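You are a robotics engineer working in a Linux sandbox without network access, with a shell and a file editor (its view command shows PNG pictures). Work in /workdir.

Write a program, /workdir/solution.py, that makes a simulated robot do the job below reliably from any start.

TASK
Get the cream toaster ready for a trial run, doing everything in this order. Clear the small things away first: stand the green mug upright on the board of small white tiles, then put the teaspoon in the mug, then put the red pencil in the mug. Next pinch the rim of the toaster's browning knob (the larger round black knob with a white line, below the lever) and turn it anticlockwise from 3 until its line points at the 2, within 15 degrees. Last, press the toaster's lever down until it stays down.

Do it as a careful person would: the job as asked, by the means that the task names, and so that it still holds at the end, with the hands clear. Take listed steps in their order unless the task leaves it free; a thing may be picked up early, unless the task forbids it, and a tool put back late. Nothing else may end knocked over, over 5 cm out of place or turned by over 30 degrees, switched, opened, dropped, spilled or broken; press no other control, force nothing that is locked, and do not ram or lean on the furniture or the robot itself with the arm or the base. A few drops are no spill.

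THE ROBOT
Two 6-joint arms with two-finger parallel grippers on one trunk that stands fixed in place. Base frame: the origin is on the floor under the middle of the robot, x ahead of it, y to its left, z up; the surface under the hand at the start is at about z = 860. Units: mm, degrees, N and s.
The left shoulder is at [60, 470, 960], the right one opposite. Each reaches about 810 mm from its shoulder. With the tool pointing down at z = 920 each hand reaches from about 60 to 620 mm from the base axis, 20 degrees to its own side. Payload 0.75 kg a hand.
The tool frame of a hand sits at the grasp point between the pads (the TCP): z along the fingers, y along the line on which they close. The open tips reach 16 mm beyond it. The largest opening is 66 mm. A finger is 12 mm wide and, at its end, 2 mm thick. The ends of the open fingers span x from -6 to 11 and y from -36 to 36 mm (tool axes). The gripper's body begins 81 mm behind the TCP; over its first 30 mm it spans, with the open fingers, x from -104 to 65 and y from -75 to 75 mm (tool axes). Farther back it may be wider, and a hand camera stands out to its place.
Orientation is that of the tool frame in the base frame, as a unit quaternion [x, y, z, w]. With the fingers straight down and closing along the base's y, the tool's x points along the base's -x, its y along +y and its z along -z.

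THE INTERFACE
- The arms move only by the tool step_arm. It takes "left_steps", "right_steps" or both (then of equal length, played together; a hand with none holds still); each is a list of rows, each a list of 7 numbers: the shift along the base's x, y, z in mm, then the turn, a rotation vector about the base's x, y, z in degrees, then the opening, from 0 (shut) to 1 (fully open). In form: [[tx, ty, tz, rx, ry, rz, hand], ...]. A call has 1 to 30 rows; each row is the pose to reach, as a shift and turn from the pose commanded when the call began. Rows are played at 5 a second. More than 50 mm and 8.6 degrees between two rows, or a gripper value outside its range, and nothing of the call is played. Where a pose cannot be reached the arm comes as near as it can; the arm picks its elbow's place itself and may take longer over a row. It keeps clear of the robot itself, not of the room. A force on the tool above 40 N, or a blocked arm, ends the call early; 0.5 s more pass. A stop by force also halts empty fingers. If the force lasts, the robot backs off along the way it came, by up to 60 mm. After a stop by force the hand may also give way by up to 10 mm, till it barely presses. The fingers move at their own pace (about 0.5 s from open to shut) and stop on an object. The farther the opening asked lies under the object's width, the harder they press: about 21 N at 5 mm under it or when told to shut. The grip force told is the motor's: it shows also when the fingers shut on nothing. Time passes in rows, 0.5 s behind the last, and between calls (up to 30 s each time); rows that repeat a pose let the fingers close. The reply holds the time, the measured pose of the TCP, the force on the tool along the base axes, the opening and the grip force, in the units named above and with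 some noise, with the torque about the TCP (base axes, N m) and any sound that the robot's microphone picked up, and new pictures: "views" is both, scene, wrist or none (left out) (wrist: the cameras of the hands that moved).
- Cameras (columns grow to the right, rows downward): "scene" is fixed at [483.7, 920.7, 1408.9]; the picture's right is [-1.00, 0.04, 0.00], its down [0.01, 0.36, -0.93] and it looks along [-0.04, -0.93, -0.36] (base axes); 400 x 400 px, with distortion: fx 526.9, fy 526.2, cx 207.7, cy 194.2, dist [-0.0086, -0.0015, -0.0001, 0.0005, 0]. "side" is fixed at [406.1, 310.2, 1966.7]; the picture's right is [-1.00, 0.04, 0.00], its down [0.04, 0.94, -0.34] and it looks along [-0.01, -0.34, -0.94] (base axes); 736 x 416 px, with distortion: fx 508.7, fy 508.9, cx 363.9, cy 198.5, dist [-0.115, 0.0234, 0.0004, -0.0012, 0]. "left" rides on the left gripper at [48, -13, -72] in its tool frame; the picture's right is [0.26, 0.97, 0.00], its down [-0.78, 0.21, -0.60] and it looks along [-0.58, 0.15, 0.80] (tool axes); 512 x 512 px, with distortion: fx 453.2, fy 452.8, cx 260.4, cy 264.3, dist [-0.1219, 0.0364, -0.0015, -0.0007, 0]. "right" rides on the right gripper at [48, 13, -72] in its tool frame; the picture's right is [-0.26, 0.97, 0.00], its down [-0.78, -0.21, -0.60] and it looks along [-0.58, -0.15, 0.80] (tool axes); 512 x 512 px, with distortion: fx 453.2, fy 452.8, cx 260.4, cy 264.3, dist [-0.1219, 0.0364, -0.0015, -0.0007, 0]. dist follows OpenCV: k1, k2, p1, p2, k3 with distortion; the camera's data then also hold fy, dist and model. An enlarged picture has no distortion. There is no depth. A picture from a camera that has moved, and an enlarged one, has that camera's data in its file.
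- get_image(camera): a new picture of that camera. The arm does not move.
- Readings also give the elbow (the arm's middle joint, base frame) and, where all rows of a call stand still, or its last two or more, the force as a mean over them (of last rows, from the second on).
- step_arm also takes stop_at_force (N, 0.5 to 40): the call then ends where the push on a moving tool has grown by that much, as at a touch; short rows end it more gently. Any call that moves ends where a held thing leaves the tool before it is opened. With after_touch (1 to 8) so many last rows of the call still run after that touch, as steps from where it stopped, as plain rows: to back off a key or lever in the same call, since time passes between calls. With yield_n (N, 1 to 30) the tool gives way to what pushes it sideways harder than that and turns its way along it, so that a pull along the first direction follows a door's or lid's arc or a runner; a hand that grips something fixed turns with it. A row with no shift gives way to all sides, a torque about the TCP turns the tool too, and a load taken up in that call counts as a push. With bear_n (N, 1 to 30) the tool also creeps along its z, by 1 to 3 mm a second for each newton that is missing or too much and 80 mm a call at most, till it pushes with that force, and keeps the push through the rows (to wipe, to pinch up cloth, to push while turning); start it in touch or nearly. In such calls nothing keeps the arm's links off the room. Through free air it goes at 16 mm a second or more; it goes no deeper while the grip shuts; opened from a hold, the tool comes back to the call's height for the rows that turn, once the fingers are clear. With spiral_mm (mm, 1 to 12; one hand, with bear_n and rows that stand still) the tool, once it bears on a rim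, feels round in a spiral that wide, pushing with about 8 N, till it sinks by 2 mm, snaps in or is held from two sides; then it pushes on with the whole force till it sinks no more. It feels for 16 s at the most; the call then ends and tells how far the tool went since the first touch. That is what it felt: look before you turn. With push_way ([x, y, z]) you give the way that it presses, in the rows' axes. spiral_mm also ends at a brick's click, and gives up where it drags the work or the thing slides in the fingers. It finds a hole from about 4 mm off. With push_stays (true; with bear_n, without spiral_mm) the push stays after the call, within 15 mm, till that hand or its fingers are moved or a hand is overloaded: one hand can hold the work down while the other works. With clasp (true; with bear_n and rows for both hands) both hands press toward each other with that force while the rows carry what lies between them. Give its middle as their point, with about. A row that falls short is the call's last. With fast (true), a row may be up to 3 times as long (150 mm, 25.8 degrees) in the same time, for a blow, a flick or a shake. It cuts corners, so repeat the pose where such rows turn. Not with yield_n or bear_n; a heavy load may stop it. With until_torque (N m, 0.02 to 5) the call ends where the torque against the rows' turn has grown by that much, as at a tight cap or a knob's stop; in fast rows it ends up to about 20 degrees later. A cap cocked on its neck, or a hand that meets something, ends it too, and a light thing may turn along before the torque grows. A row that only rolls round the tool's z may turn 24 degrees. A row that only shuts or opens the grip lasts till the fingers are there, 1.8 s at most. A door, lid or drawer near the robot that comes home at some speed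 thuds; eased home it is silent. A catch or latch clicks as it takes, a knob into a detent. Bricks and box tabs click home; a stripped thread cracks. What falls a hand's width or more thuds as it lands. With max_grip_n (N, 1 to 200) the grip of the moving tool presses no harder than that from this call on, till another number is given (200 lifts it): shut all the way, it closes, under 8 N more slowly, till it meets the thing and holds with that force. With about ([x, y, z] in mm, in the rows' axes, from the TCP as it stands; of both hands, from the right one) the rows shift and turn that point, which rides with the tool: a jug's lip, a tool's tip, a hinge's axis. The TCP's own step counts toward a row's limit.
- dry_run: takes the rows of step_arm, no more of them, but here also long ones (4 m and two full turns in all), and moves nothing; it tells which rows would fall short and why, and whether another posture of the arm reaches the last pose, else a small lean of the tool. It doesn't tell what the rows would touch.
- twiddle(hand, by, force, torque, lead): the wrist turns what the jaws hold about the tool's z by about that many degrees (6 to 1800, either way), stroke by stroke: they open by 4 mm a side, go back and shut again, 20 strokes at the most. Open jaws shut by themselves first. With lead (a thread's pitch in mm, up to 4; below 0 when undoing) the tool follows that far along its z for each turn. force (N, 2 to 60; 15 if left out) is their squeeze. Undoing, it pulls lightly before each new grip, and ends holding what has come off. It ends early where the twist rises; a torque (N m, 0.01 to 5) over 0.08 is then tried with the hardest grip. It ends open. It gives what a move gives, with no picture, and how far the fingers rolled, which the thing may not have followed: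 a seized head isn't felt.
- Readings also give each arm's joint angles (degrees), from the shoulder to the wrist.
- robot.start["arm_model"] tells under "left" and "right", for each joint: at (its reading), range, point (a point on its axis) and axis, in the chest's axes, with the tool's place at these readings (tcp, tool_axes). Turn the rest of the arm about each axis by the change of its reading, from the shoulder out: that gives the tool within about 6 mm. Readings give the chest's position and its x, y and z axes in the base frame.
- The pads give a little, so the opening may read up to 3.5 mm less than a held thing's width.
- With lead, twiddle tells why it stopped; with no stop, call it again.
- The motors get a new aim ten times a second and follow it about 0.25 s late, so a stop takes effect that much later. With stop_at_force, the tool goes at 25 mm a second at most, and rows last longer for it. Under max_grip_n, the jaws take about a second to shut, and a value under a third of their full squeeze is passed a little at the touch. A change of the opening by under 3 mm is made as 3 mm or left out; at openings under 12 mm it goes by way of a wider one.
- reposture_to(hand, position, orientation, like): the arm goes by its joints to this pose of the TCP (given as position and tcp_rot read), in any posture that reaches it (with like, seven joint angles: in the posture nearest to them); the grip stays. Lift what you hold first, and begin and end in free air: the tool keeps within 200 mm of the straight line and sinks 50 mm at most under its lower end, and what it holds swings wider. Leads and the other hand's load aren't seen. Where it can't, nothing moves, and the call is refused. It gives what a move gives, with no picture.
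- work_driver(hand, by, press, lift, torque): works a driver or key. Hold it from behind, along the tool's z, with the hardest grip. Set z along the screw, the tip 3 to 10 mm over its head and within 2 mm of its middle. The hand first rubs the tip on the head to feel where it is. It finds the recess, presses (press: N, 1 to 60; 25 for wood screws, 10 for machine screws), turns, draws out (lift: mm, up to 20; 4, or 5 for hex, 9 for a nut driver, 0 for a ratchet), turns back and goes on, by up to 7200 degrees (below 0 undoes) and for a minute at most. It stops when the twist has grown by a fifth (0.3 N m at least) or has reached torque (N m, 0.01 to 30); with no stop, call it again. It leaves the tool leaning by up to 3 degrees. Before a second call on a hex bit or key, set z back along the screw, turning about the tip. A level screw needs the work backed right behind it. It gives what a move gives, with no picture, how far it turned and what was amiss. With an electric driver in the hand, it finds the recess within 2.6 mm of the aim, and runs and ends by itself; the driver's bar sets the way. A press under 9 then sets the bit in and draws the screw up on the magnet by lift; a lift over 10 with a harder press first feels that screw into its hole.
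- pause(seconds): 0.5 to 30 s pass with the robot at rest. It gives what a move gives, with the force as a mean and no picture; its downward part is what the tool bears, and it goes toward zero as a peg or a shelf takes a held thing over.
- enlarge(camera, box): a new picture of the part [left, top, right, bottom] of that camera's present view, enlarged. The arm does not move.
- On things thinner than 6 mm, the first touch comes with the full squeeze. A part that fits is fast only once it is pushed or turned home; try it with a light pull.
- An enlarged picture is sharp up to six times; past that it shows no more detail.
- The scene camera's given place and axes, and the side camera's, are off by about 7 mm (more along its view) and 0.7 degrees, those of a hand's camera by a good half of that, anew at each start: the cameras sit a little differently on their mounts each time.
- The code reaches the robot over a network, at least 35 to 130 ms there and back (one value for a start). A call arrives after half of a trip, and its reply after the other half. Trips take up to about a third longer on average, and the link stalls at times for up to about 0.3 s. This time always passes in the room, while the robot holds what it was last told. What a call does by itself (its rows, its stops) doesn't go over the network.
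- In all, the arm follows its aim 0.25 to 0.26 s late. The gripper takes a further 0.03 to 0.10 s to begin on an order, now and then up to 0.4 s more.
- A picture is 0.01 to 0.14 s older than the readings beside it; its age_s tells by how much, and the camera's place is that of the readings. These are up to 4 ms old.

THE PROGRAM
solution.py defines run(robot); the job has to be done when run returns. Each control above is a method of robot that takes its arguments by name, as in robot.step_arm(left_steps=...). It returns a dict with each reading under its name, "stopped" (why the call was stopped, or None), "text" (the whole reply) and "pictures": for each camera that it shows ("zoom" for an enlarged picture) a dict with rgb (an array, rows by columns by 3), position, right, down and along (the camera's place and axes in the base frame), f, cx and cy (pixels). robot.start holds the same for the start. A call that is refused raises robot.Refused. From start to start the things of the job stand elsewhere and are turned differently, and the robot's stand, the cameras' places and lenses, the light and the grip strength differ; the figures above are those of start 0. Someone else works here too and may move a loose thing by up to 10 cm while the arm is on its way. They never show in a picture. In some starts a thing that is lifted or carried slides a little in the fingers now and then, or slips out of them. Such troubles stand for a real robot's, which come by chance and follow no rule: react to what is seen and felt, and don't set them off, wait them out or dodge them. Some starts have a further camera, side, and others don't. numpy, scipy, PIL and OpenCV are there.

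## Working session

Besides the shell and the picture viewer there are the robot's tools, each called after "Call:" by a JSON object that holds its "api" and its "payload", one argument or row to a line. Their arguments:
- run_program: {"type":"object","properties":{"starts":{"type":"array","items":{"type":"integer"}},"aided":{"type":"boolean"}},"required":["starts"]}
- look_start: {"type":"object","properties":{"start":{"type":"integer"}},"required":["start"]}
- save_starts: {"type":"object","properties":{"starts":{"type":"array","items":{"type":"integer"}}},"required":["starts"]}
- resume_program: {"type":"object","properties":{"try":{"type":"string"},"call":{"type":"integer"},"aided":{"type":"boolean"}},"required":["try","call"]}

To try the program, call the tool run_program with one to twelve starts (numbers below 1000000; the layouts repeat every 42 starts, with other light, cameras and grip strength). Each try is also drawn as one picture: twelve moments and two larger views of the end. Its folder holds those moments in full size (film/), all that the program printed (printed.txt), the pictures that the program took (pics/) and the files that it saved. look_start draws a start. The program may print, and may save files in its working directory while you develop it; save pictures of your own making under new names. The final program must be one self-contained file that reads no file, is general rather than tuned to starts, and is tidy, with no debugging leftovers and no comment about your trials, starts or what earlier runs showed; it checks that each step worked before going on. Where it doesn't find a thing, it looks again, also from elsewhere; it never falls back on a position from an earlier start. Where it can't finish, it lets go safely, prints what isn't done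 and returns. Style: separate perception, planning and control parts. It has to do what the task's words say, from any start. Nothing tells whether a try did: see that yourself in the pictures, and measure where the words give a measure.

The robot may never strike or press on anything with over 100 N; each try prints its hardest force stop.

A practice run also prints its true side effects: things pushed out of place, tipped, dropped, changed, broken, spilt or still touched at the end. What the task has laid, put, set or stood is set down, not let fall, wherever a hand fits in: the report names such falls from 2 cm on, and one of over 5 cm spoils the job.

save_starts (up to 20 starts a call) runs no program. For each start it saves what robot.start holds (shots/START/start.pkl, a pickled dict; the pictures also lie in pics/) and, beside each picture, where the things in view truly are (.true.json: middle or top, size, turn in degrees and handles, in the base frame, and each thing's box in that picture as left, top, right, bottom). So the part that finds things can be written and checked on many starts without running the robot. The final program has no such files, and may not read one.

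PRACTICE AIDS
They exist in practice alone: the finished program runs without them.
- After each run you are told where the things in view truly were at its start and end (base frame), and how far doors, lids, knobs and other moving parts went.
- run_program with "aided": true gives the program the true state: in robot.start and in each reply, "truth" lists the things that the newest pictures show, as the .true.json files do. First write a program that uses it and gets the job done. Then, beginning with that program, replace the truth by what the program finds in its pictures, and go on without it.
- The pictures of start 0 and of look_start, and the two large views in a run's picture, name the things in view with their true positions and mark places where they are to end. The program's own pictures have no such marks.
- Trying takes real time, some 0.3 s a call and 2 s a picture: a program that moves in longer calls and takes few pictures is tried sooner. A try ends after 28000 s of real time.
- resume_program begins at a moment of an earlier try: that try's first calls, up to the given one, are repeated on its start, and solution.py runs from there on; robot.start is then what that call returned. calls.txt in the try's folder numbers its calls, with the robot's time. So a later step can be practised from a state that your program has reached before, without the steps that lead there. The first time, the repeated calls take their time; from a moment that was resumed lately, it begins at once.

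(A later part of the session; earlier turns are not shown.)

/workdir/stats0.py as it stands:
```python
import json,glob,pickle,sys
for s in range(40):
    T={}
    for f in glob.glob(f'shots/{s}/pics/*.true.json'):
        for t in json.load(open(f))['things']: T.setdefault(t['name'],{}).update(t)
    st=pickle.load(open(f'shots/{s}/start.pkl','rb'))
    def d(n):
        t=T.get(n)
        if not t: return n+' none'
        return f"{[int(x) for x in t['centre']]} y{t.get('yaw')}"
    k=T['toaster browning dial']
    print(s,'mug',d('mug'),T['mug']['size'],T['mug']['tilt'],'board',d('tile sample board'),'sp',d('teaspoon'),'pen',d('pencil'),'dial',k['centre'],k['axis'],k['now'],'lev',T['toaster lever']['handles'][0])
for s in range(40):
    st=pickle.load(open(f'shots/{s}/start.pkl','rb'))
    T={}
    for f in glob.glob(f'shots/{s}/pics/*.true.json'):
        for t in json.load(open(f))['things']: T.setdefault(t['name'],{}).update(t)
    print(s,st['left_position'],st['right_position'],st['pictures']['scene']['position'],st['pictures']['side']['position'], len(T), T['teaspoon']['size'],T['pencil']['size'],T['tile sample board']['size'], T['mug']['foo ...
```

```bash
cd /workdir; sed -i "s/k=T\['toaster browning dial'\]/k=T.get('toaster browning dial',dict(centre=None,axis=None,now=None))/" stats0.py; python3 stats0.py
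```

```text
0 mug [608, -30, 907] y-161.0 [116.0, 78.0, 95.0] 0 board [397, 157, 871] y-178.0 sp [337, -170, 867] y61.0 pen [482, -306, 864] y-5.0 dial [551.0, -219.0, 898.0] [1.0, 0.0, 0.0] 100.0 lev [542.0, -189.0, 1023.0]
1 mug [626, 150, 907] y2.0 [116.0, 78.0, 95.0] 0 board [412, 313, 871] y102.0 sp [392, 104, 867] y39.0 pen [382, -160, 864] y51.0 dial [514.0, -30.0, 898.0] [1.0, 0.0, 0.0] 100.0 lev [504.0, 0.0, 1023.0]
2 mug [677, 162, 907] y0.0 [116.0, 78.0, 95.0] 0 board [425, 310, 871] y172.0 sp [528, -63, 867] y103.0 pen [411, -128, 864] y35.0 dial [602.0, -60.0, 898.0] [1.0, 0.0, 0.0] 100.0 lev [592.0, -30.0, 1023.0]
3 mug [612, 41, 907] y-3.0 [116.0, 78.0, 95.0] 0 board [373, 206, 871] y-93.0 sp [471, -29, 867] y146.0 pen [455, -263, 864] y162.0 dial [552.0, -156.0, 898.0] [1.0, 0.0, 0.0] 100.0 lev [542.0, -126.0, 1023.0]
4 mug [604, 103, 907] y-111.0 [116.0, 78.0, 95.0] 0 board [420, 236, 871] y-90.0 sp [366, -41, 867] y27.0 pen [361, -242, 864] y-164.0 dial [552.0, -94.0, 898.0] [1.0, 0.0, 0.0] 100.0 lev [542.0, -64.0, 1023.0]
5 mug [752, 201, 907] y-81.0 [116.0, 78.0, 95.0] 0 board [433, 341, 871] y-96.0 sp [436, 68, 867] y20.0 pen [448, -98, 864] y15.0 dial None None None lev [592.0, 34.0, 1023.0]
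6 mug [602, 82, 907] y29.0 [116.0, 78.0, 95.0] 0 board [359, 217, 871] y-88.0 sp [438, 23, 867] y25.0 pen [422, -166, 864] y47.0 dial [552.0, -120.0, 898.0] [1.0, 0.0, 0.0] 100.0 lev [542.0, -90.0, 1023.0]
7 mug [672, 126, 907] y-83.0 [116.0, 78.0, 95.0] 0 board [430, 264, 871] y8.0 sp [517, 38, 867] y66.0 pen [469, -91, 864] y7.0 dial [602.0, -79.0, 898.0] [1.0, 0.0, 0.0] 100.0 lev [592.0, -49.0, 1023.0]
8 mug [520, 120, 907] y99.0 [116.0, 78.0, 95.0] 0 board [350, 250, 871] y-90.0 sp [406, -88, 867] y-96.0 pen [318, -232, 864] y57.0 dial [481.0, -80.0, 898.0] [1.0, 0.0, 0.0] 100.0 lev [472.0, -50.0, 1023.0]
9 mug [714, 221, 907] y-74.0 [116.0, 78.0, 95.0] 0 board [398, 342, 871] y64.0 sp [450, 111, 867] y-172.0 pen [412, -91, 864] y136.0 dial [591.0, 20.0, 898.0] [1.0, 0.0, 0.0] 100.0 lev [581.0, 50.0, 1023.0]
10 mug [627, 145, 907] y-4.0 [116.0, 78.0, 95.0] 0 board [420, 302, 871] y-90.0 sp [328, 54, 867] y-36.0 pen [417, -76, 864] y29.0 dial [552.0, -28.0, 898.0] [1.0, 0.0, 0.0] 100.0 lev [542.0, 2.0, 1023.0]
11 mug [668, 177, 907] y-25.0 [116.0, 78.0, 95.0] 0 board [421, 301, 871] y-91.0 sp [408, 39, 867] y65.0 pen [414, -155, 864] y-66.0 dial [525.0, -30.0, 898.0] [1.0, 0.0, 0.0] 100.0 lev [515.0, 0.0, 1023.0]
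12 mug [634, 171, 907] y87.0 [116.0, 78.0, 95.0] 0 board [420, 306, 871] y-90.0 sp [384, 81, 867] y94.0 pen [475, -4, 864] y-99.0 dial [552.0, -24.0, 898.0] [1.0, 0.0, 0.0] 100.0 lev [542.0, 6.0, 1023.0]
13 mug [559, 97, 907] y-163.0 [116.0, 78.0, 95.0] 0 board [378, 241, 871] y-87.0 sp [339, -12, 867] y-145.0 pen [416, -235, 864] y145.0 dial [552.0, -92.0, 898.0] [1.0, 0.0, 0.0] 100.0 lev [542.0, -62.0, 1023.0]
14 mug [665, 204, 907] y-101.0 [116.0, 78.0, 95.0] 0 board [372, 335, 871] y94.0 sp [335, 94, 867] y-176.0 pen [544, -130, 864] y4.0 dial [552.0, 5.0, 898.0] [1.0, 0.0, 0.0] 100.0 lev [542.0, 35.0, 1023.0]
15 mug [636, 111, 907] y165.0 [116.0, 78.0, 95.0] 0 board [384, 250, 871] y-90.0 sp [343, -7, 867] y-76.0 pen [484, -121, 864] y103.0 dial [515.0, -80.0, 898.0] [1.0, 0.0, 0.0] 100.0 lev [506.0, -50.0, 1023.0]
16 mug [619, 94, 907] y15.0 [116.0, 78.0, 95.0] 0 board [371, 248, 871] y6.0 sp [414, 27, 867] y133.0 pen [458, -196, 864] y-82.0 dial [552.0, -109.0, 898.0] [1.0, 0.0, 0.0] 100.0 lev [542.0, -79.0, 1023.0]
17 mug [610, 110, 907] y28.0 [116.0, 78.0, 95.0] 0 board [384, 250, 871] y-90.0 sp [328, 33, 867] y59.0 pen [481, -182, 864] y15.0 dial [515.0, -80.0, 898.0] [1.0, 0.0, 0.0] 100.0 lev [506.0, -50.0, 1023.0]
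18 mug [613, 148, 907] y-1.0 [116.0, 78.0, 95.0] 0 board [380, 250, 871] y-90.0 sp [344, -4, 867] y-91.0 pen [455, -239, 864] y76.0 dial [511.0, -80.0, 898.0] [1.0, 0.0, 0.0] 100.0 lev [502.0, -50.0, 1023.0]
19 mug [617, 168, 907] y27.0 [116.0, 78.0, 95.0] 0 board [387, 226, 871] y-90.0 sp [375, 48, 867] y19.0 pen [363, -145, 864] y14.0 dial [514.0, -30.0, 898.0] [1.0, 0.0, 0.0] 100.0 lev [504.0, 0.0, 1023.0]
20 mug [613, 183, 907] y24.0 [116.0, 78.0, 95.0] 0 board [372, 286, 871] y0.0 sp [429, -7, 867] y-125.0 pen [360, -137, 864] y34.0 dial [552.0, -20.0, 898.0] [1.0, 0.0, 0.0] 100.0 lev [542.0, 10.0, 1023.0]
21 mug [648, 122, 907] y169.0 [116.0, 78.0, 95.0] 0 board [410, 272, 871] y95.0 sp [406, 36, 867] y150.0 pen [494, -209, 864] y41.0 dial [573.0, -80.0, 898.0] [1.0, 0.0, 0.0] 100.0 lev [563.0, -50.0, 1023.0]
22 mug [643, 125, 907] y-146.0 [116.0, 78.0, 95.0] 0 board [401, 289, 871] y10.0 sp [444, 7, 867] y103.0 pen [405, -221, 864] y-152.0 dial [552.0, -69.0, 898.0] [1.0, 0.0, 0.0] 100.0 lev [542.0, -39.0, 1023.0]
23 mug [737, 170, 907] y10.0 [116.0, 78.0, 95.0] 0 board [470, 305, 871] y-90.0 sp [395, 102, 867] y91.0 pen [475, -206, 864] y22.0 dial [602.0, -25.0, 898.0] [1.0, 0.0, 0.0] 100.0 lev [592.0, 5.0, 1023.0]
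24 mug [573, 125, 907] y31.0 [116.0, 78.0, 95.0] 0 board [353, 250, 871] y-90.0 sp [323, -87, 867] y-87.0 pen [367, -238, 864] y90.0 dial [484.0, -80.0, 898.0] [1.0, 0.0, 0.0] 100.0 lev [475.0, -50.0, 1023.0]
25 mug [618, 101, 907] y-110.0 [116.0, 78.0, 95.0] 0 board [366, 166, 871] y-90.0 sp [391, -103, 867] y134.0 pen [370, -197, 864] y-10.0 dial [552.0, -95.0, 898.0] [1.0, 0.0, 0.0] 100.0 lev [542.0, -65.0, 1023.0]
26 mug [653, 162, 907] y148.0 [116.0, 78.0, 95.0] 0 board [394, 331, 871] y-4.0 sp [415, 36, 867] y-17.0 pen [396, -131, 864] y143.0 dial [552.0, -32.0, 898.0] [1.0, 0.0, 0.0] 100.0 lev [542.0, -2.0, 1023.0]
27 mug [596, 19, 907] y159.0 [116.0, 78.0, 95.0] 0 board [438, 201, 871] y-174.0 sp [318, -87, 867] y77.0 pen [367, -233, 864] y-146.0 dial [552.0, -171.0, 898.0] [1.0, 0.0, 0.0] 100.0 lev [542.0, -141.0, 1023.0]
28 mug [580, 121, 907] y82.0 [116.0, 78.0, 95.0] 0 board [388, 250, 871] y-90.0 sp [373, 27, 867] y110.0 pen [356, -124, 864] y37.0 dial [520.0, -80.0, 898.0] [1.0, 0.0, 0.0] 100.0 lev [510.0, -50.0, 1023.0]
29 mug [650, 203, 907] y-162.0 [116.0, 78.0, 95.0] 0 board [379, 347, 871] y-5.0 sp [389, 102, 867] y168.0 pen [429, -86, 864] y-129.0 dial [552.0, -8.0, 898.0] [1.0, 0.0, 0.0] 100.0 lev [542.0, 22.0, 1023.0]
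30 mug [630, 84, 907] y-93.0 [116.0, 78.0, 95.0] 0 board [357, 218, 871] y-92.0 sp [456, -29, 867] y121.0 pen [336, -118, 864] y114.0 dial [551.0, -125.0, 898.0] [1.0, 0.0, 0.0] 100.0 lev [542.0, -95.0, 1023.0]
31 mug [600, 39, 907] y27.0 [116.0, 78.0, 95.0] 0 board [402, 181, 871] y93.0 sp [363, -54, 867] y-168.0 pen [370, -306, 864] y-168.0 dial [552.0, -167.0, 898.0] [1.0, 0.0, 0.0] 100.0 lev [542.0, -137.0, 1023.0]
32 mug [593, -63, 907] y169.0 [116.0, 78.0, 95.0] 0 board [411, 61, 871] y-88.0 sp [400, -157, 867] y104.0 pen [486, -310, 864] y89.0 dial [551.0, -280.0, 898.0] [1.0, 0.0, 0.0] 100.0 lev [542.0, -250.0, 1023.0]
33 mug [556, 131, 907] y90.0 [116.0, 78.0, 95.0] 0 board [356, 250, 871] y-90.0 sp [332, 83, 867] y171.0 pen [414, -240, 864] y-96.0 dial [488.0, -80.0, 898.0] [1.0, 0.0, 0.0] 100.0 lev [478.0, -50.0, 1023.0]
34 mug [661, 116, 907] y-91.0 [116.0, 78.0, 95.0] 0 board [420, 252, 871] y-90.0 sp [330, 12, 867] y52.0 pen [428, -211, 864] y-148.0 dial [552.0, -78.0, 898.0] [1.0, 0.0, 0.0] 100.0 lev [542.0, -48.0, 1023.0]
35 mug [612, 143, 907] y-3.0 [116.0, 78.0, 95.0] 0 board [389, 266, 871] y25.0 sp [346, 4, 867] y-40.0 pen [476, -38, 864] y72.0 dial [514.0, -80.0, 898.0] [1.0, 0.0, 0.0] 100.0 lev [505.0, -50.0, 1023.0]
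36 mug [668, 225, 907] y-159.0 [116.0, 78.0, 95.0] 0 board [420, 366, 871] y-90.0 sp [330, 114, 867] y-29.0 pen [420, -161, 864] y-149.0 dial [552.0, 36.0, 898.0] [1.0, 0.0, 0.0] 100.0 lev [542.0, 66.0, 1023.0]
37 mug [683, 210, 907] y-89.0 [116.0, 78.0, 95.0] 0 board [369, 370, 871] y1.0 sp [456, 35, 867] y-159.0 pen [350, -119, 864] y-160.0 dial [552.0, 10.0, 898.0] [1.0, 0.0, 0.0] 100.0 lev [542.0, 40.0, 1023.0]
38 mug [666, -76, 907] y82.0 [116.0, 78.0, 95.0] 0 board [411, 83, 871] y165.0 sp [487, -143, 867] y104.0 pen [456, -327, 864] y-121.0 dial [551.0, -277.0, 898.0] [1.0, 0.0, 0.0] 100.0 lev [542.0, -247.0, 1023.0]
39 mug [622, -64, 907] y-16.0 [116.0, 78.0, 95.0] 0 board [380, 16, 871] y-71.0 sp [355, -240, 867] y121.0 pen [404, -395, 864] y40.0 dial [552.0, -253.0, 898.0] [1.0, 0.0, 0.0] 100.0 lev [542.0, -223.0, 1023.0]
0 [300.9, 470.2, 1175.2] [271.9, -227.0, 1180.4] [ 483.7  920.7 1408.9] [ 406.1  310.2 1966.7] 10 [140.0, 29.0, 14.0] [172.0, 8.0, 8.0] [240.0, 180.0, 22.0] [860.0, 955.0]
1 [289.6, 204.3, 1180.4] [300.6, -469.6, 1158.0] [ -82.2 1128.6 1487. ] [ 442.1 -371.3 1981.3] 7 [140.0, 29.0, 14.0] [172.0, 8.0, 8.0] [240.0, 180.0, 22.0] [860.0, 955.0]
2 [243.7, 667.2, 1173.1] [300.4, -470.3, 1158.1] [ 477.5 1105.3 1420.8] [ 515.6  491.  2073.5] 8 [140.0, 29.0, 14.0] [172.0, 8.0, 8.0] [240.0, 180.0, 22.0] [860.0, 955.0]
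3 [300.5, 469.2, 1179.1] [264.4, -120.1, 1179.2] [ 509.9  894.3 1445.3] [ 584.6  385.8 1907.8] 9 [140.0, 29.0, 14.0] [172.0, 8.0, 8.0] [240.0, 180.0, 22.0] [860.0, 955.0]
4 [260.7, 127.8, 1179.5] [267.4, -113.4, 1179.2] [ 395.6  884.9 1224.3] [ 590.8   20.2 1927.2] 7 [140.0, 29.0, 14.0] [172.0, 8.0, 8.0] [240.0, 180.0, 22.0] [860.0, 955.0]
5 [222.5, 685.6, 1171.4] [300.8, -470.1, 1158.6] [ 854.9 1817.5 1650.2] [ 558.5  534.7 2087.9] 6 [140.0, 29.0, 14.0] [172.0, 8.0, 8.0] [240.0, 180.0, 22.0] [860.0, 955.0]
6 [300.0, 470.6, 1176.1] [271.4, -104.6, 1179.1] [ 704.3 1218.2 1490.2] [ 559.8  402.8 1887.7] 8 [140.0, 29.0, 14.0] [172.0, 8.0, 8.0] [240.0, 180.0, 22.0] [860.0, 955.0]
7 [307.1, 177.1, 1179.7] [300.4, -469.9, 1158.1] [ 576.3  799.6 1435.1] [ 664.4 -282.1 1964.7] 6 [140.0, 29.0, 14.0] [172.0, 8.0, 8.0] [240.0, 180.0, 22.0] [860.0, 955.0]
8 [260.9, 127.4, 1179.9] [254.8, -139.0, 1179.7] [ 507.8 1130.9 1562.9] [ 443.2  -22.7 1942.7] 9 [140.0, 29.0, 14.0] [172.0, 8.0, 8.0] [240.0, 180.0, 22.0] [860.0, 955.0]
9 [279.9, 218.2, 1180.5] [300.7, -470.1, 1158.4] [ 183.6  902.5 1356.6] [ 492.8 -105.9 2058.6] 7 [140.0, 29.0, 14.0] [172.0, 8.0, 8.0] [240.0, 180.0, 22.0] [860.0, 955.0]
10 [232.6, 677.2, 1173.3] [300.8, -470.2, 1158.6] [ 657.3 1083.7 1426.7] [ 370.1  -64.7 2136.4] 8 [140.0, 29.0, 14.0] [172.0, 8.0, 8.0] [240.0, 180.0, 22.0] [860.0, 955.0]
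11 [232.4, 678.4, 1172.2] [300.5, -469.8, 1158.3] [ 396.3 1094.5 1481.5] [ 219.6  179.5 2130. ] 8 [140.0, 29.0, 14.0] [172.0, 8.0, 8.0] [240.0, 180.0, 22.0] [860.0, 955.0]
12 [280.1, 216.9, 1180.6] [300.7, -470.4, 1158.2] [ 101.2  800.3 1427.7] [ 347.9   58.3 2030.6] 6 [140.0, 29.0, 14.0] [172.0, 8.0, 8.0] [240.0, 180.0, 22.0] [860.0, 955.0]
13 [263.0, 124.5, 1179.9] [267.4, -114.2, 1179.4] [ 574.9  788.1 1434. ] [ 662.    54.2 1892.5] 7 [140.0, 29.0, 14.0] [172.0, 8.0, 8.0] [240.0, 180.0, 22.0] [860.0, 955.0]
14 [275.1, 223.3, 1180.5] [300.6, -470.7, 1158.5] [ 405.5  878.5 1457.9] [ 579.4 -162.7 2022. ] 6 [140.0, 29.0, 14.0] [172.0, 8.0, 8.0] [240.0, 180.0, 22.0] [860.0, 955.0]
15 [253.3, 658.5, 1172.9] [260.1, -128.7, 1180.1] [ 746.4 1040.7 1414.3] [ 282.1  337.4 2010.6] 9 [140.0, 29.0, 14.0] [172.0, 8.0, 8.0] [240.0, 180.0, 22.0] [860.0, 955.0]
16 [300.4, 470.3, 1178.6] [257.9, -134.3, 1180.1] [ 561.7  898.7 1416.8] [ 576.8  357.3 1917.3] 8 [140.0, 29.0, 14.0] [172.0, 8.0, 8.0] [240.0, 180.0, 22.0] [860.0, 955.0]
17 [252.4, 658.9, 1169.3] [259.7, -128.8, 1180.0] [ 652.  1063.4 1414. ] [ 429.3  466.5 1992.2] 8 [140.0, 29.0, 14.0] [172.0, 8.0, 8.0] [240.0, 180.0, 22.0] [860.0, 955.0]
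18 [270.5, 106.2, 1179.0] [268.8, -109.9, 1179.6] [ 378.7 1142.2 1545.5] [ 320.4  -46.8 1944.2] 7 [140.0, 29.0, 14.0] [172.0, 8.0, 8.0] [240.0, 180.0, 22.0] [860.0, 955.0]
19 [237.1, 673.3, 1172.8] [300.5, -470.2, 1158.7] [ 786.3 1364.1 1569.7] [ 376.6   18.3 2138. ] 8 [140.0, 29.0, 14.0] [172.0, 8.0, 8.0] [240.0, 180.0, 22.0] [860.0, 955.0]
20 [235.2, 675.1, 1174.8] [300.2, -470.1, 1158.5] [ 669.  1410.  1520.6] [ 311.   264.5 2124.8] 8 [140.0, 29.0, 14.0] [172.0, 8.0, 8.0] [240.0, 180.0, 22.0] [860.0, 955.0]
21 [251.5, 660.9, 1172.6] [267.2, -113.7, 1179.7] [ 526.9 1097.9 1412.6] [ 595.3  456.8 2003.9] 9 [140.0, 29.0, 14.0] [172.0, 8.0, 8.0] [240.0, 180.0, 22.0] [860.0, 955.0]
22 [259.6, 130.2, 1179.8] [300.8, -470.0, 1158.4] [ 575.3  829.2 1422.6] [ 679.3  135.3 1981. ] 7 [140.0, 29.0, 14.0] [172.0, 8.0, 8.0] [240.0, 180.0, 22.0] [860.0, 955.0]
23 [235.4, 675.2, 1173.4] [300.5, -470.5, 1158.6] [ 446.1 1437.5 1616.6] [ 725.3   48.  2154. ] 8 [140.0, 29.0, 14.0] [172.0, 8.0, 8.0] [240.0, 180.0, 22.0] [860.0, 955.0]
24 [262.0, 649.3, 1170.9] [268.8, -108.6, 1179.4] [ -67.  1027.2 1236. ] [ 430.2  496.  2013.7] 10 [140.0, 29.0, 14.0] [172.0, 8.0, 8.0] [240.0, 180.0, 22.0] [860.0, 955.0]
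25 [272.0, 103.5, 1178.8] [300.9, -470.0, 1158.1] [ 339.   769.9 1258. ] [ 658.6 -186.  1928.2] 6 [140.0, 29.0, 14.0] [172.0, 8.0, 8.0] [240.0, 180.0, 22.0] [860.0, 955.0]
26 [297.6, 192.9, 1180.3] [300.7, -470.2, 1158.0] [ -59.7 1091.1 1541.7] [ 718.4 -242.  1968.2] 6 [140.0, 29.0, 14.0] [172.0, 8.0, 8.0] [240.0, 180.0, 22.0] [860.0, 955.0]
27 [300.6, 470.2, 1182.7] [303.6, -184.3, 1180.0] [ 471.7  948.  1373.4] [ 398.8  280.9 1974.9] 10 [140.0, 29.0, 14.0] [172.0, 8.0, 8.0] [240.0, 180.0, 22.0] [860.0, 955.0]
28 [264.8, 119.9, 1179.4] [300.3, -470.2, 1158.4] [ 616.4  810.4 1327.6] [ 262.   186.9 1976. ] 6 [140.0, 29.0, 14.0] [172.0, 8.0, 8.0] [240.0, 180.0, 22.0] [860.0, 955.0]
29 [280.9, 216.0, 1180.2] [300.1, -469.7, 1158.8] [ 203.   847.6 1442.2] [ 225.8   31.9 2025.9] 6 [140.0, 29.0, 14.0] [172.0, 8.0, 8.0] [240.0, 180.0, 22.0] [860.0, 955.0]
30 [301.0, 470.3, 1174.7] [262.2, -125.4, 1179.7] [ 642.2 1274.1 1395.4] [ 304.5  420.4 1896.3] 8 [140.0, 29.0, 14.0] [172.0, 8.0, 8.0] [240.0, 180.0, 22.0] [860.0, 955.0]
31 [300.2, 469.8, 1172.7] [296.5, -193.7, 1179.6] [ 414.7  973.5 1277.2] [ 433.1  -88.2 1998.8] 9 [140.0, 29.0, 14.0] [172.0, 8.0, 8.0] [240.0, 180.0, 22.0] [860.0, 955.0]
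32 [300.5, 470.4, 1177.3] [296.7, -295.0, 1181.0] [ 667.7  899.6 1341.7] [ 396.3  289.6 1991.6] 10 [140.0, 29.0, 14.0] [172.0, 8.0, 8.0] [240.0, 180.0, 22.0] [860.0, 955.0]
33 [300.6, 470.3, 1175.0] [270.5, -105.3, 1179.8] [ 601.6  903.  1338.1] [ 463.2   -9.  2338.3] 11 [140.0, 29.0, 14.0] [172.0, 8.0, 8.0] [240.0, 180.0, 22.0] [860.0, 955.0]
34 [252.4, 659.8, 1173.3] [300.4, -470.2, 1158.4] [ 767.6  994.3 1508.5] [ 296.5 -162.2 2098.3] 8 [140.0, 29.0, 14.0] [172.0, 8.0, 8.0] [240.0, 180.0, 22.0] [860.0, 955.0]
35 [243.3, 667.8, 1173.9] [267.4, -113.5, 1179.2] [ 585.5 1117.3 1357.8] [ 291.   440.5 1971.6] 9 [140.0, 29.0, 14.0] [172.0, 8.0, 8.0] [240.0, 180.0, 22.0] [860.0, 955.0]
36 [268.7, 231.4, 1180.2] [300.2, -469.8, 1158.4] [ 613.8  918.8 1379.5] [ 643.3 -327.  1981.9] 7 [140.0, 29.0, 14.0] [172.0, 8.0, 8.0] [240.0, 180.0, 22.0] [860.0, 955.0]
37 [285.7, 210.3, 1180.6] [300.5, -469.9, 1157.9] [ 501.2  939.3 1242.5] [ 553.9 -507.7 2294.8] 6 [140.0, 29.0, 14.0] [172.0, 8.0, 8.0] [240.0, 180.0, 22.0] [860.0, 955.0]
38 [300.7, 469.9, 1178.4] [308.6, -282.9, 1181.0] [ 699.1 1202.9 1560.1] [ 410.8  381.2 2330.3] 10 [140.0, 29.0, 14.0] [172.0, 8.0, 8.0] [240.0, 180.0, 22.0] [860.0, 955.0]
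39 [300.8, 469.6, 1177.7] [270.4, -228.6, 1180.7] [ 639.5  910.3 1351.9] [ 637.9  292.9 1987.7] 10 [140.0, 29.0, 14.0] [172.0, 8.0, 8.0] [240.0, 180.0, 22.0] [860.0, 955.0]
```

```bash
cd /workdir; mkdir -p v; cat > mont.py <<'E'
import pickle,sys,numpy as np,cv2
def mont(ims,cols,w=None):
    h=max(i.shape[0] for i in ims); w=max(i.shape[1] for i in ims)
    rows=(len(ims)+cols-1)//cols
    M=np.zeros((rows*h,cols*w,3),np.uint8)
    for k,i in enumerate(ims):
        r,c=divmod(k,cols); M[r*h:r*h+i.shape[0],c*w:c*w+i.shape[1]]=i
    return M
if __name__=='__main__':
    cam=sys.argv[1]; a,b,cols=map(int,sys.argv[2:5])
    ims=[]
    for s in range(a,b):
        im=pickle.load(open(f'shots/{s}/start.pkl','rb'))['pictures'][cam]['rgb'][...,::-1].copy()
        cv2.putText(im,str(s),(5,20),0,0.7,(0,0,255),2); ims.append(im)
    cv2.imwrite('v/m.png' if len(sys.argv)<6 else sys.argv[5],mont(ims,cols))
E
python3 mont.py side 0 12 3 v/a.png; python3 mont.py scene 0 20 5 v/b.png
```

```text
(no output)
```

View /workdir/v/a.png

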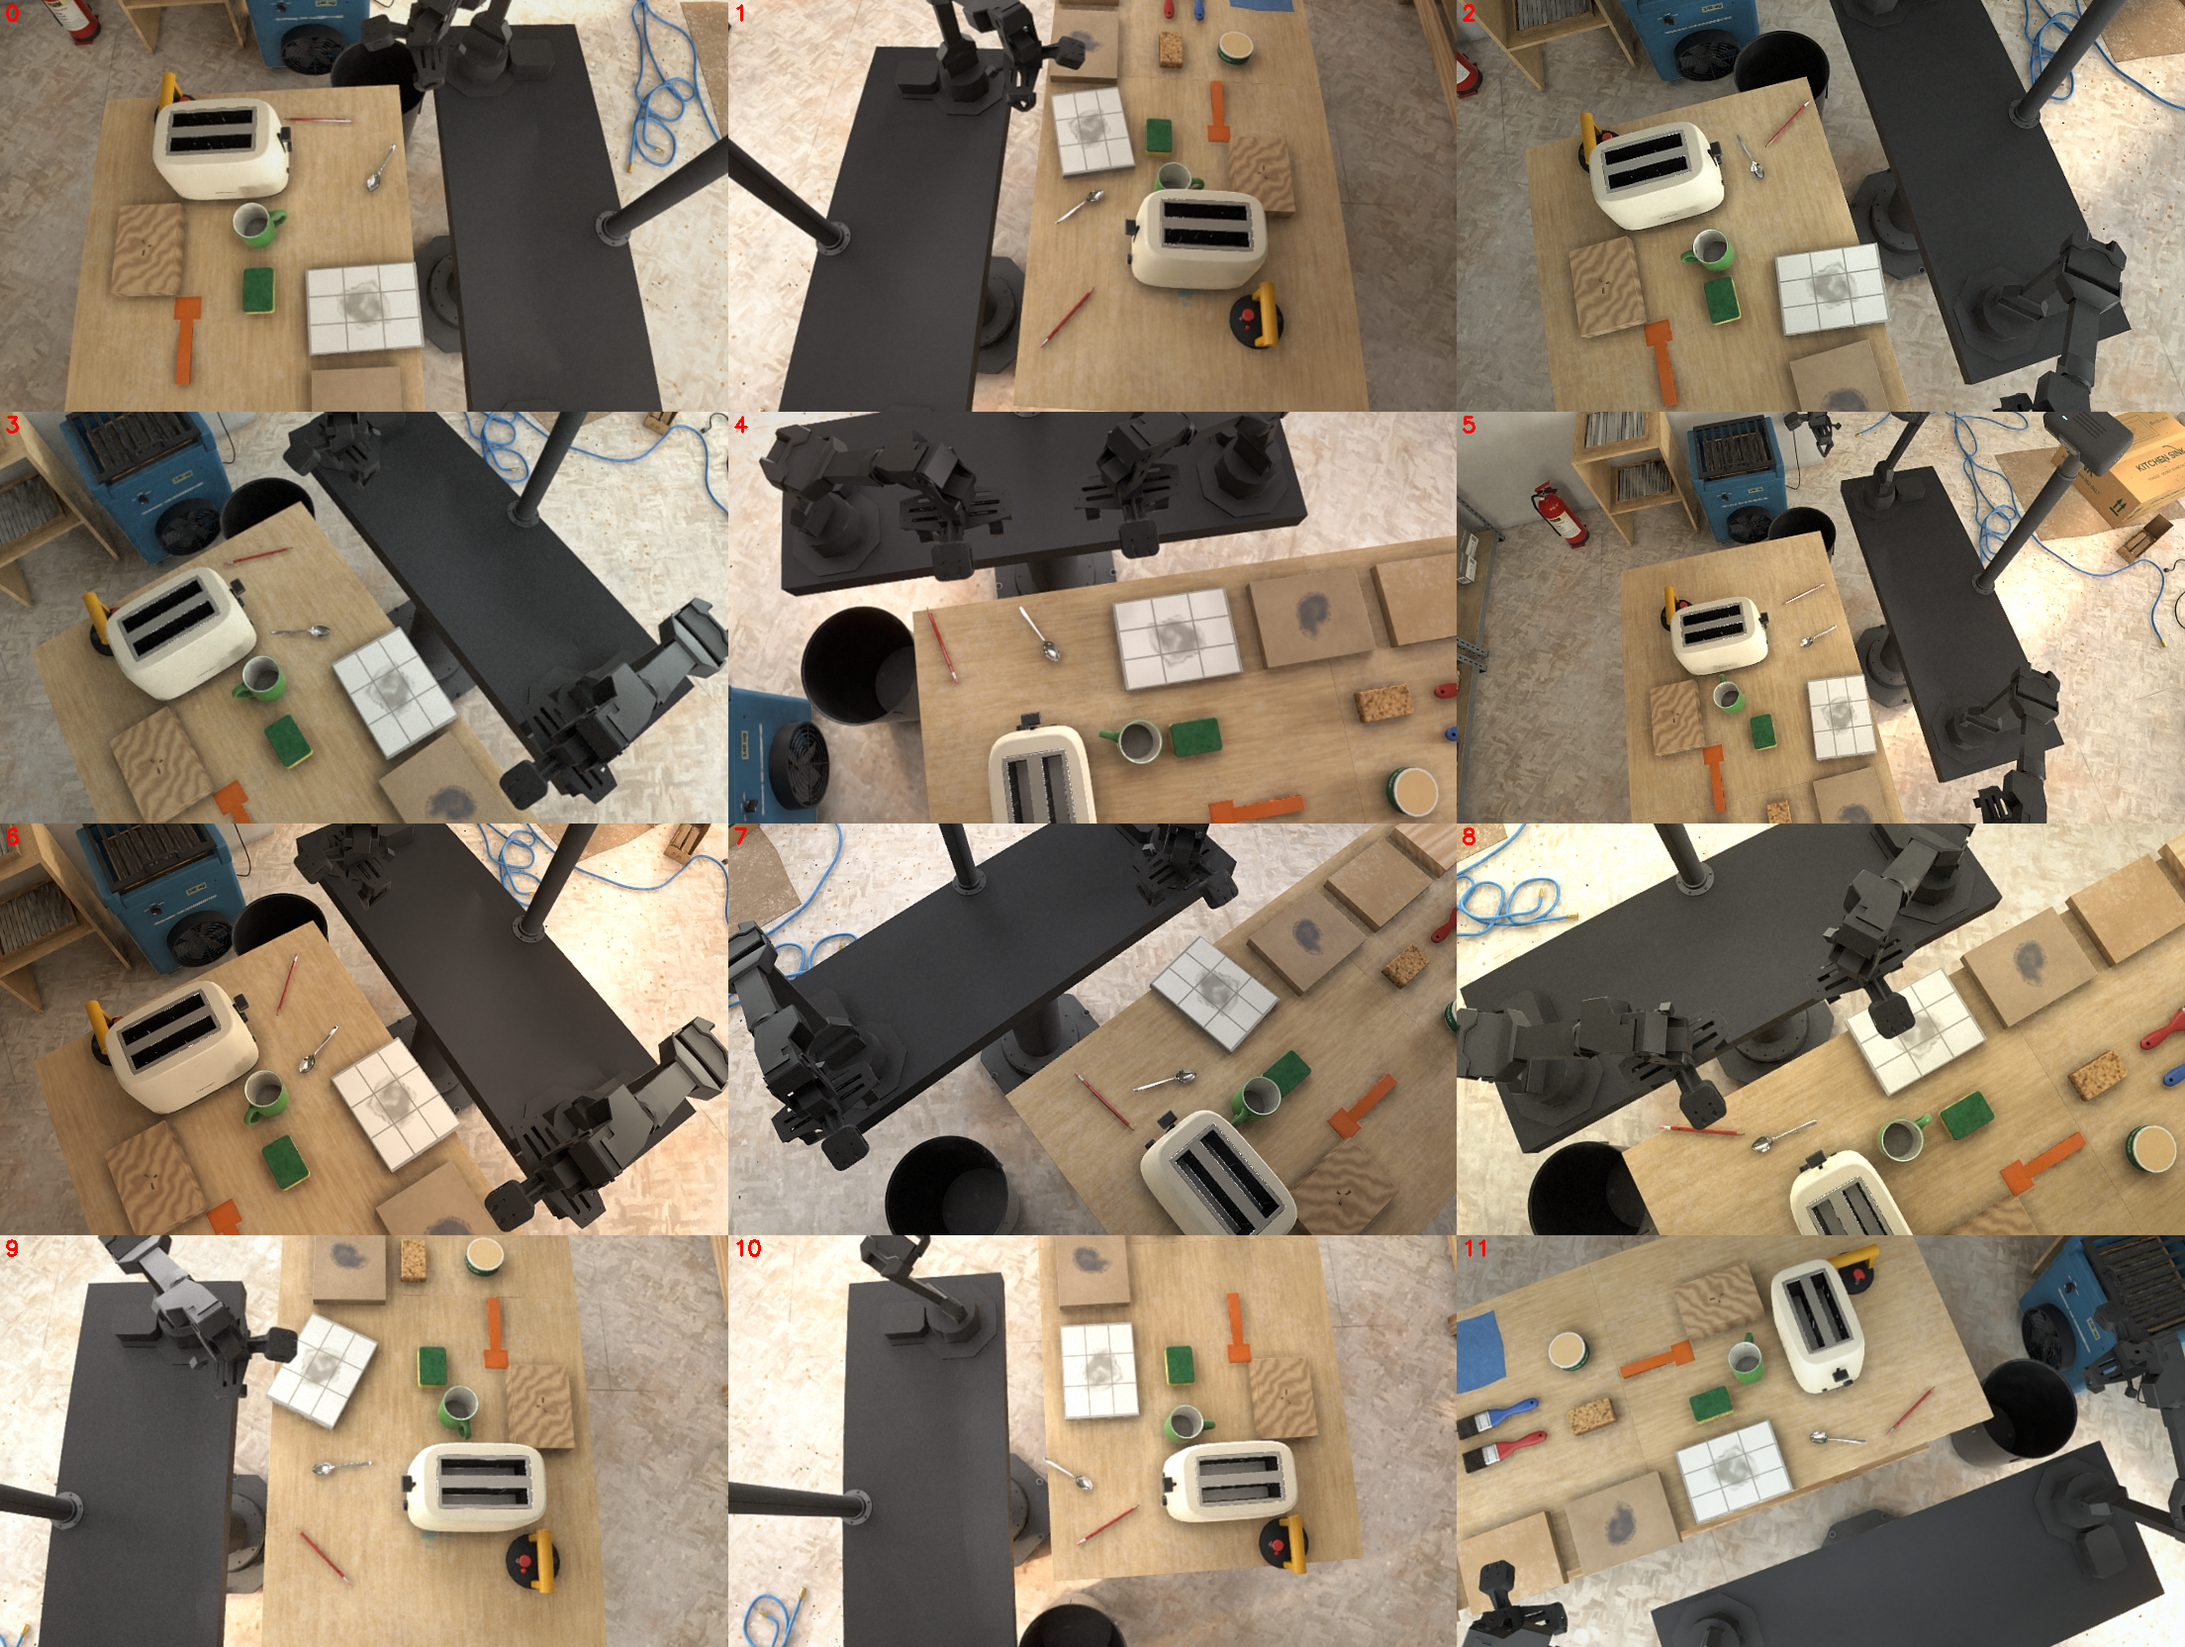

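View /workdir/v/b.png

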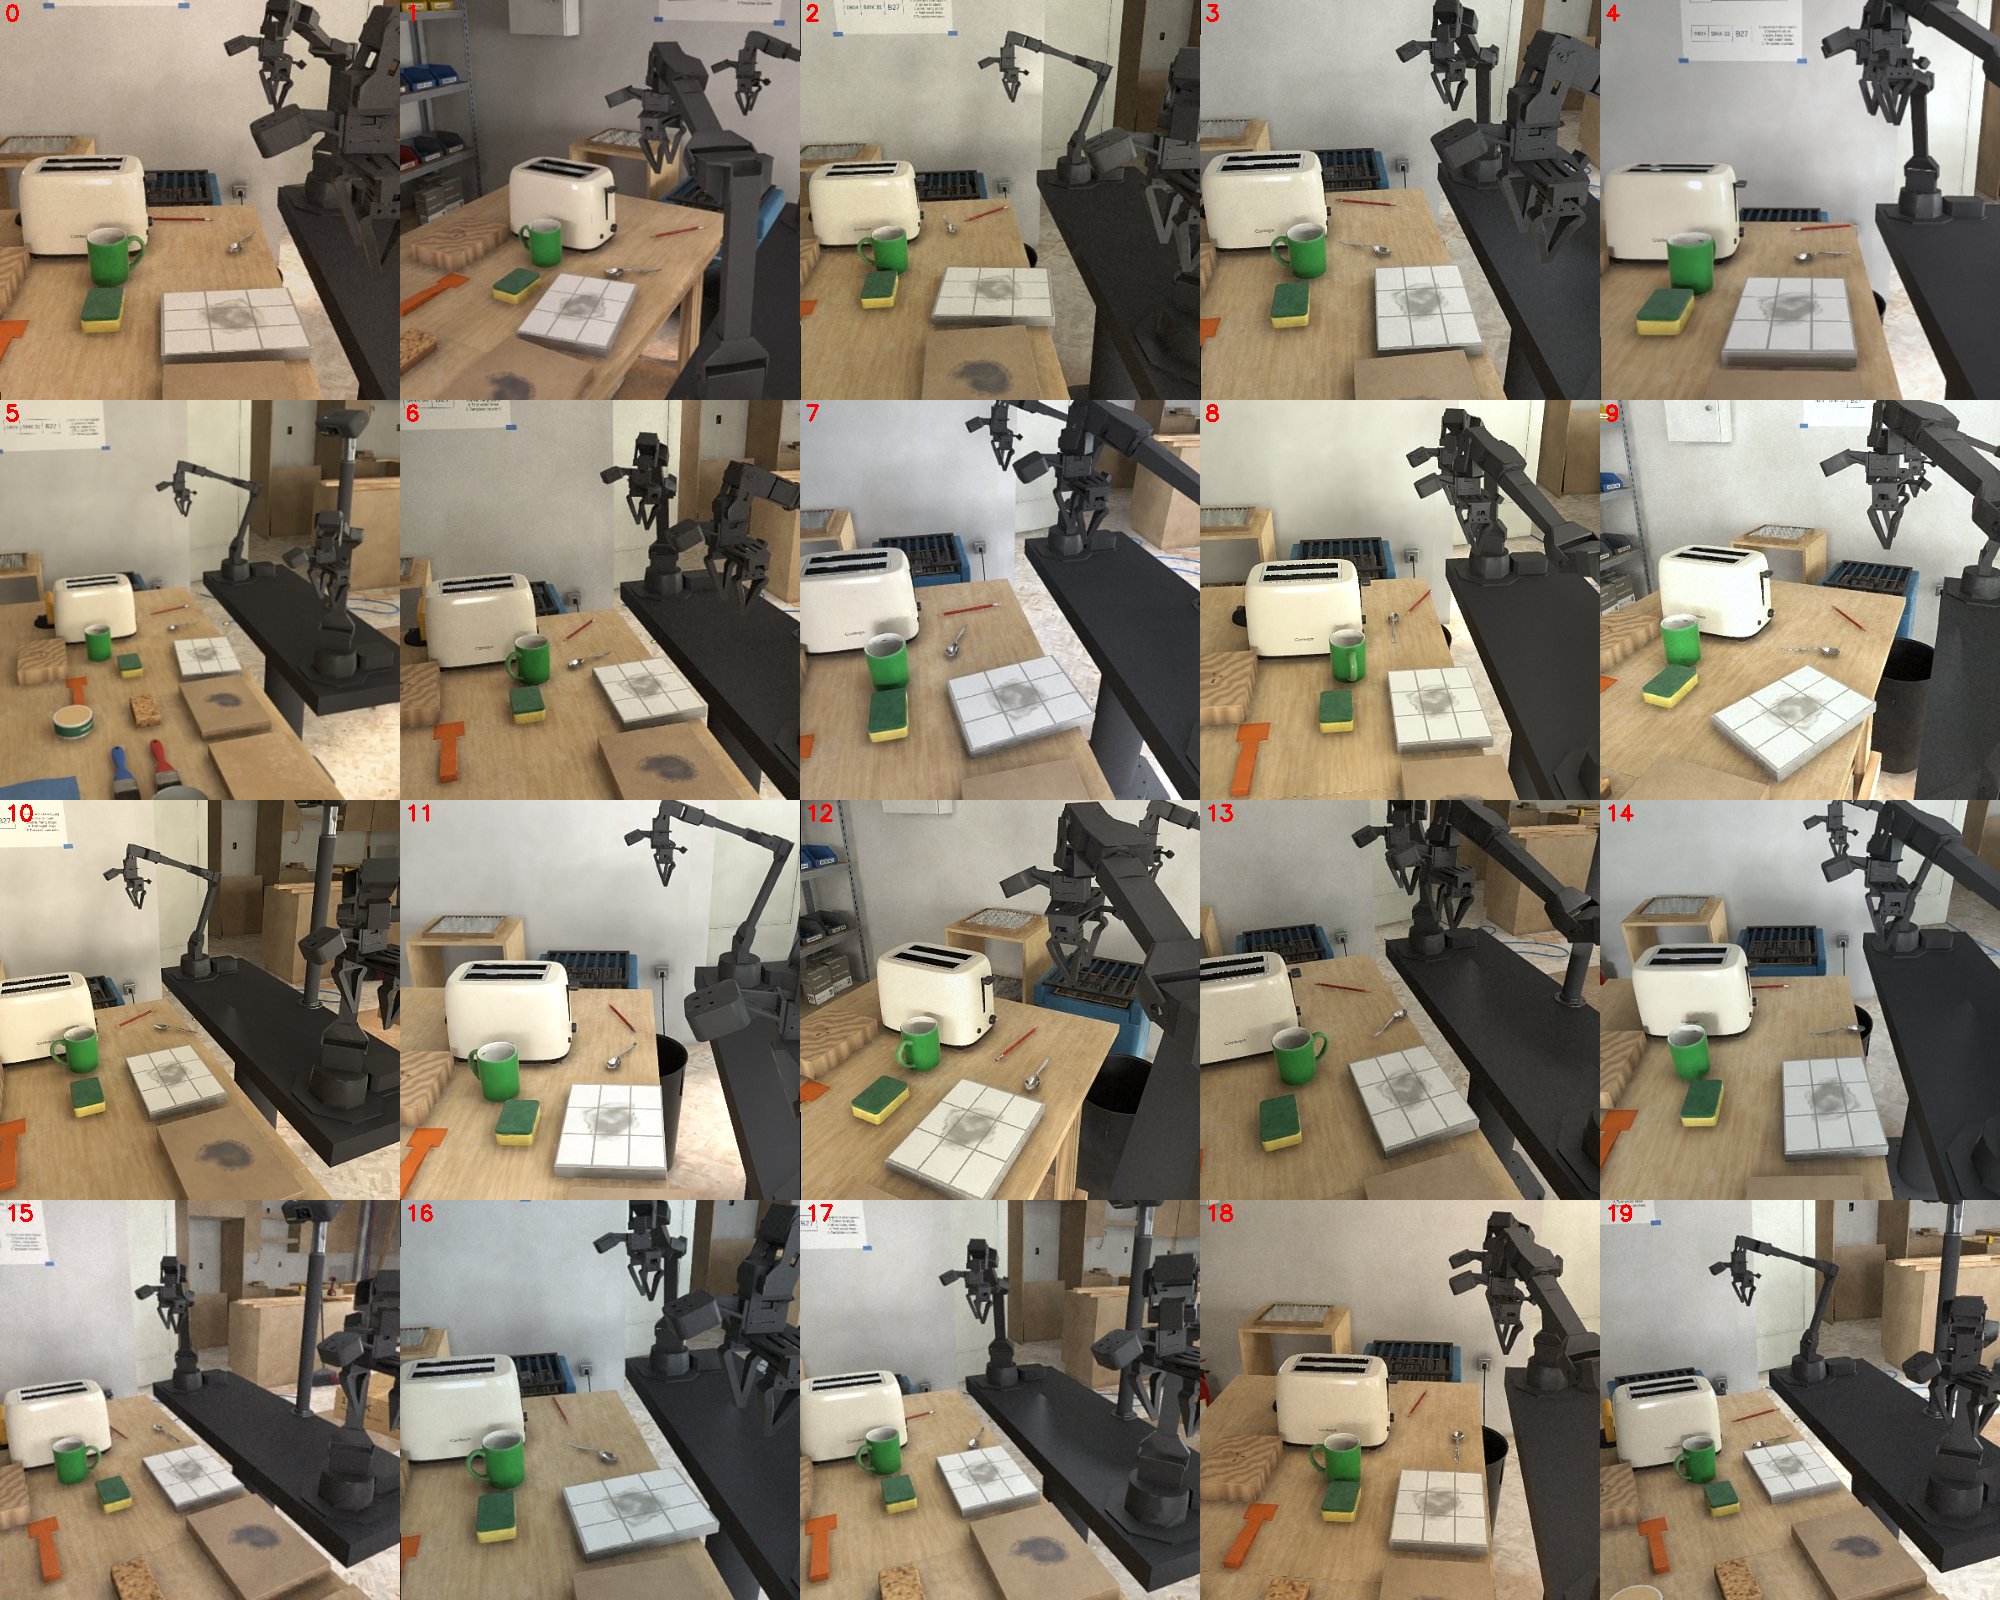

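```bash
cd /workdir; python3 mont.py right 0 12 4 v/a.png; python3 mont.py left 0 12 4 v/b.png; python3 -c "
import pickle
for s in range(12):
    st=pickle.load(open(f'shots/{s}/start.pkl','rb'))
    for c,p in st['pictures'].items(): print(s,c,p['f'],p['cx'],p['cy'],p['dist'],p['rgb'].shape, p['model'])
    print(st['chest position'],st['chest axes'])
" | head -40
```

```text
0 scene 526.9 207.7 194.2 [-0.0086 -0.0015 -0.0001  0.0005  0.    ] (400, 400, 3) radial
0 right 453.2 260.4 264.3 [-0.1219  0.0364 -0.0015 -0.0007  0.    ] (512, 512, 3) radial
0 left 453.2 260.4 264.3 [-0.1219  0.0364 -0.0015 -0.0007  0.    ] (512, 512, 3) radial
0 side 508.7 363.9 198.5 [-0.115   0.0234  0.0004 -0.0012  0.    ] (416, 736, 3) radial
[-0.0, 0.1, 960.1] [[1.0, -0.0004, 0.0], [0.0004, 1.0, 0.0], [0.0, 0.0, 1.0]]
1 scene 545.4 207.7 194.2 [-0.0086 -0.0015 -0.0001  0.0005  0.    ] (400, 400, 3) radial
1 right 453.2 260.4 264.3 [-0.1219  0.0364 -0.0015 -0.0007  0.    ] (512, 512, 3) radial
1 left 453.2 260.4 264.3 [-0.1219  0.0364 -0.0015 -0.0007  0.    ] (512, 512, 3) radial
1 side 515.4 363.9 198.5 [-0.115   0.0234  0.0004 -0.0012  0.    ] (416, 736, 3) radial
[-0.0, 0.1, 960.0] [[1.0, 0.0, 0.0], [0.0, 1.0, 0.0], [0.0, 0.0, 1.0]]
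2 scene 444.4 207.7 194.2 [-0.0086 -0.0015 -0.0001  0.0005  0.    ] (400, 400, 3) radial
2 right 453.2 260.4 264.3 [-0.1219  0.0364 -0.0015 -0.0007  0.    ] (512, 512, 3) radial
2 left 453.2 260.4 264.3 [-0.1219  0.0364 -0.0015 -0.0007  0.    ] (512, 512, 3) radial
2 side 533.9 363.9 198.5 [-0.115   0.0234  0.0004 -0.0012  0.    ] (416, 736, 3) radial
[0.0, 0.0, 959.8] [[1.0, 0.0, 0.0], [0.0, 1.0, 0.0], [0.0, 0.0, 1.0]]
3 scene 464.5 207.7 194.2 [-0.0086 -0.0015 -0.0001  0.0005  0.    ] (400, 400, 3) radial
3 right 453.2 260.4 264.3 [-0.1219  0.0364 -0.0015 -0.0007  0.    ] (512, 512, 3) radial
3 left 453.2 260.4 264.3 [-0.1219  0.0364 -0.0015 -0.0007  0.    ] (512, 512, 3) radial
3 side 493.1 363.9 198.5 [-0.115   0.0234  0.0004 -0.0012  0.    ] (416, 736, 3) radial
[-0.1, 0.0, 959.9] [[1.0, 0.0, 0.0], [0.0, 1.0, 0.0], [0.0, 0.0, 1.0]]
4 scene 455.0 207.7 194.2 [-0.0086 -0.0015 -0.0001  0.0005  0.    ] (400, 400, 3) radial
4 right 453.2 260.4 264.3 [-0.1219  0.0364 -0.0015 -0.0007  0.    ] (512, 512, 3) radial
4 left 453.2 260.4 264.3 [-0.1219  0.0364 -0.0015 -0.0007  0.    ] (512, 512, 3) radial
4 side 531.8 363.9 198.5 [-0.115   0.0234  0.0004 -0.0012  0.    ] (416, 736, 3) radial
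[-0.0, -0.1, 960.1] [[1.0, 0.0, 0.0], [0.0, 1.0, 0.0], [0.0, 0.0, 1.0]]
5 scene 545.4 207.7 194.2 [-0.0086 -0.0015 -0.0001  0.0005  0.    ] (400, 400, 3) radial
5 right 453.2 260.4 264.3 [-0.1219  0.0364 -0.0015 -0.0007  0.    ] (512, 512, 3) radial
5 left 453.2 260.4 264.3 [-0.1219  0.0364 -0.0015 -0.0007  0.    ] (512, 512, 3) radial
5 side 398.2 363.9 198.5 [-0.115   0.0234  0.0004 -0.0012  0.    ] (416, 736, 3) radial
[-0.1, 0.0, 960.1] [[1.0, 0.0, 0.0], [0.0, 1.0, 0.0], [0.0, 0.0, 1.0]]
6 scene 545.4 207.7 194.2 [-0.0086 -0.0015 -0.0001  0.0005  0.    ] (400, 400, 3) radial
6 right 453.2 260.4 264.3 [-0.1219  0.0364 -0.0015 -0.0007  0.    ] (512, 512, 3) radial
6 left 453.2 260.4 264.3 [-0.1219  0.0364 -0.0015 -0.0007  0.    ] (512, 512, 3) radial
6 side 488.7 363.9 198.5 [-0.115   0.0234  0.0004 -0.0012  0.    ] (416, 736, 3) radial
[-0.0, -0.2, 960.2] [[1.0, 0.0, 0.0], [0.0, 1.0, 0.0], [0.0, 0.0, 1.0]]
7 scene 392.8 207.7 194.2 [-0.0086 -0.0015 -0.0001  0.0005  0.    ] (400, 400, 3) radial
7 right 453.2 260.4 264.3 [-0.1219  0.0364 -0.0015 -0.0007  0.    ] (512, 512, 3) radial
7 left 453.2 260.4 264.3 [-0.1219  0.0364 -0.0015 -0.0007  0.    ] (512, 512, 3) radial
7 side 533.9 363.9 198.5 [-0.115   0.0234  0.0004 -0.0012  0.    ] (416, 736, 3) radial
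[0.0, 0.0, 959.9] [[1.0, 0.0, 0.0], [0.0, 1.0, 0.0], [0.0, 0.0, 1.0]]
```

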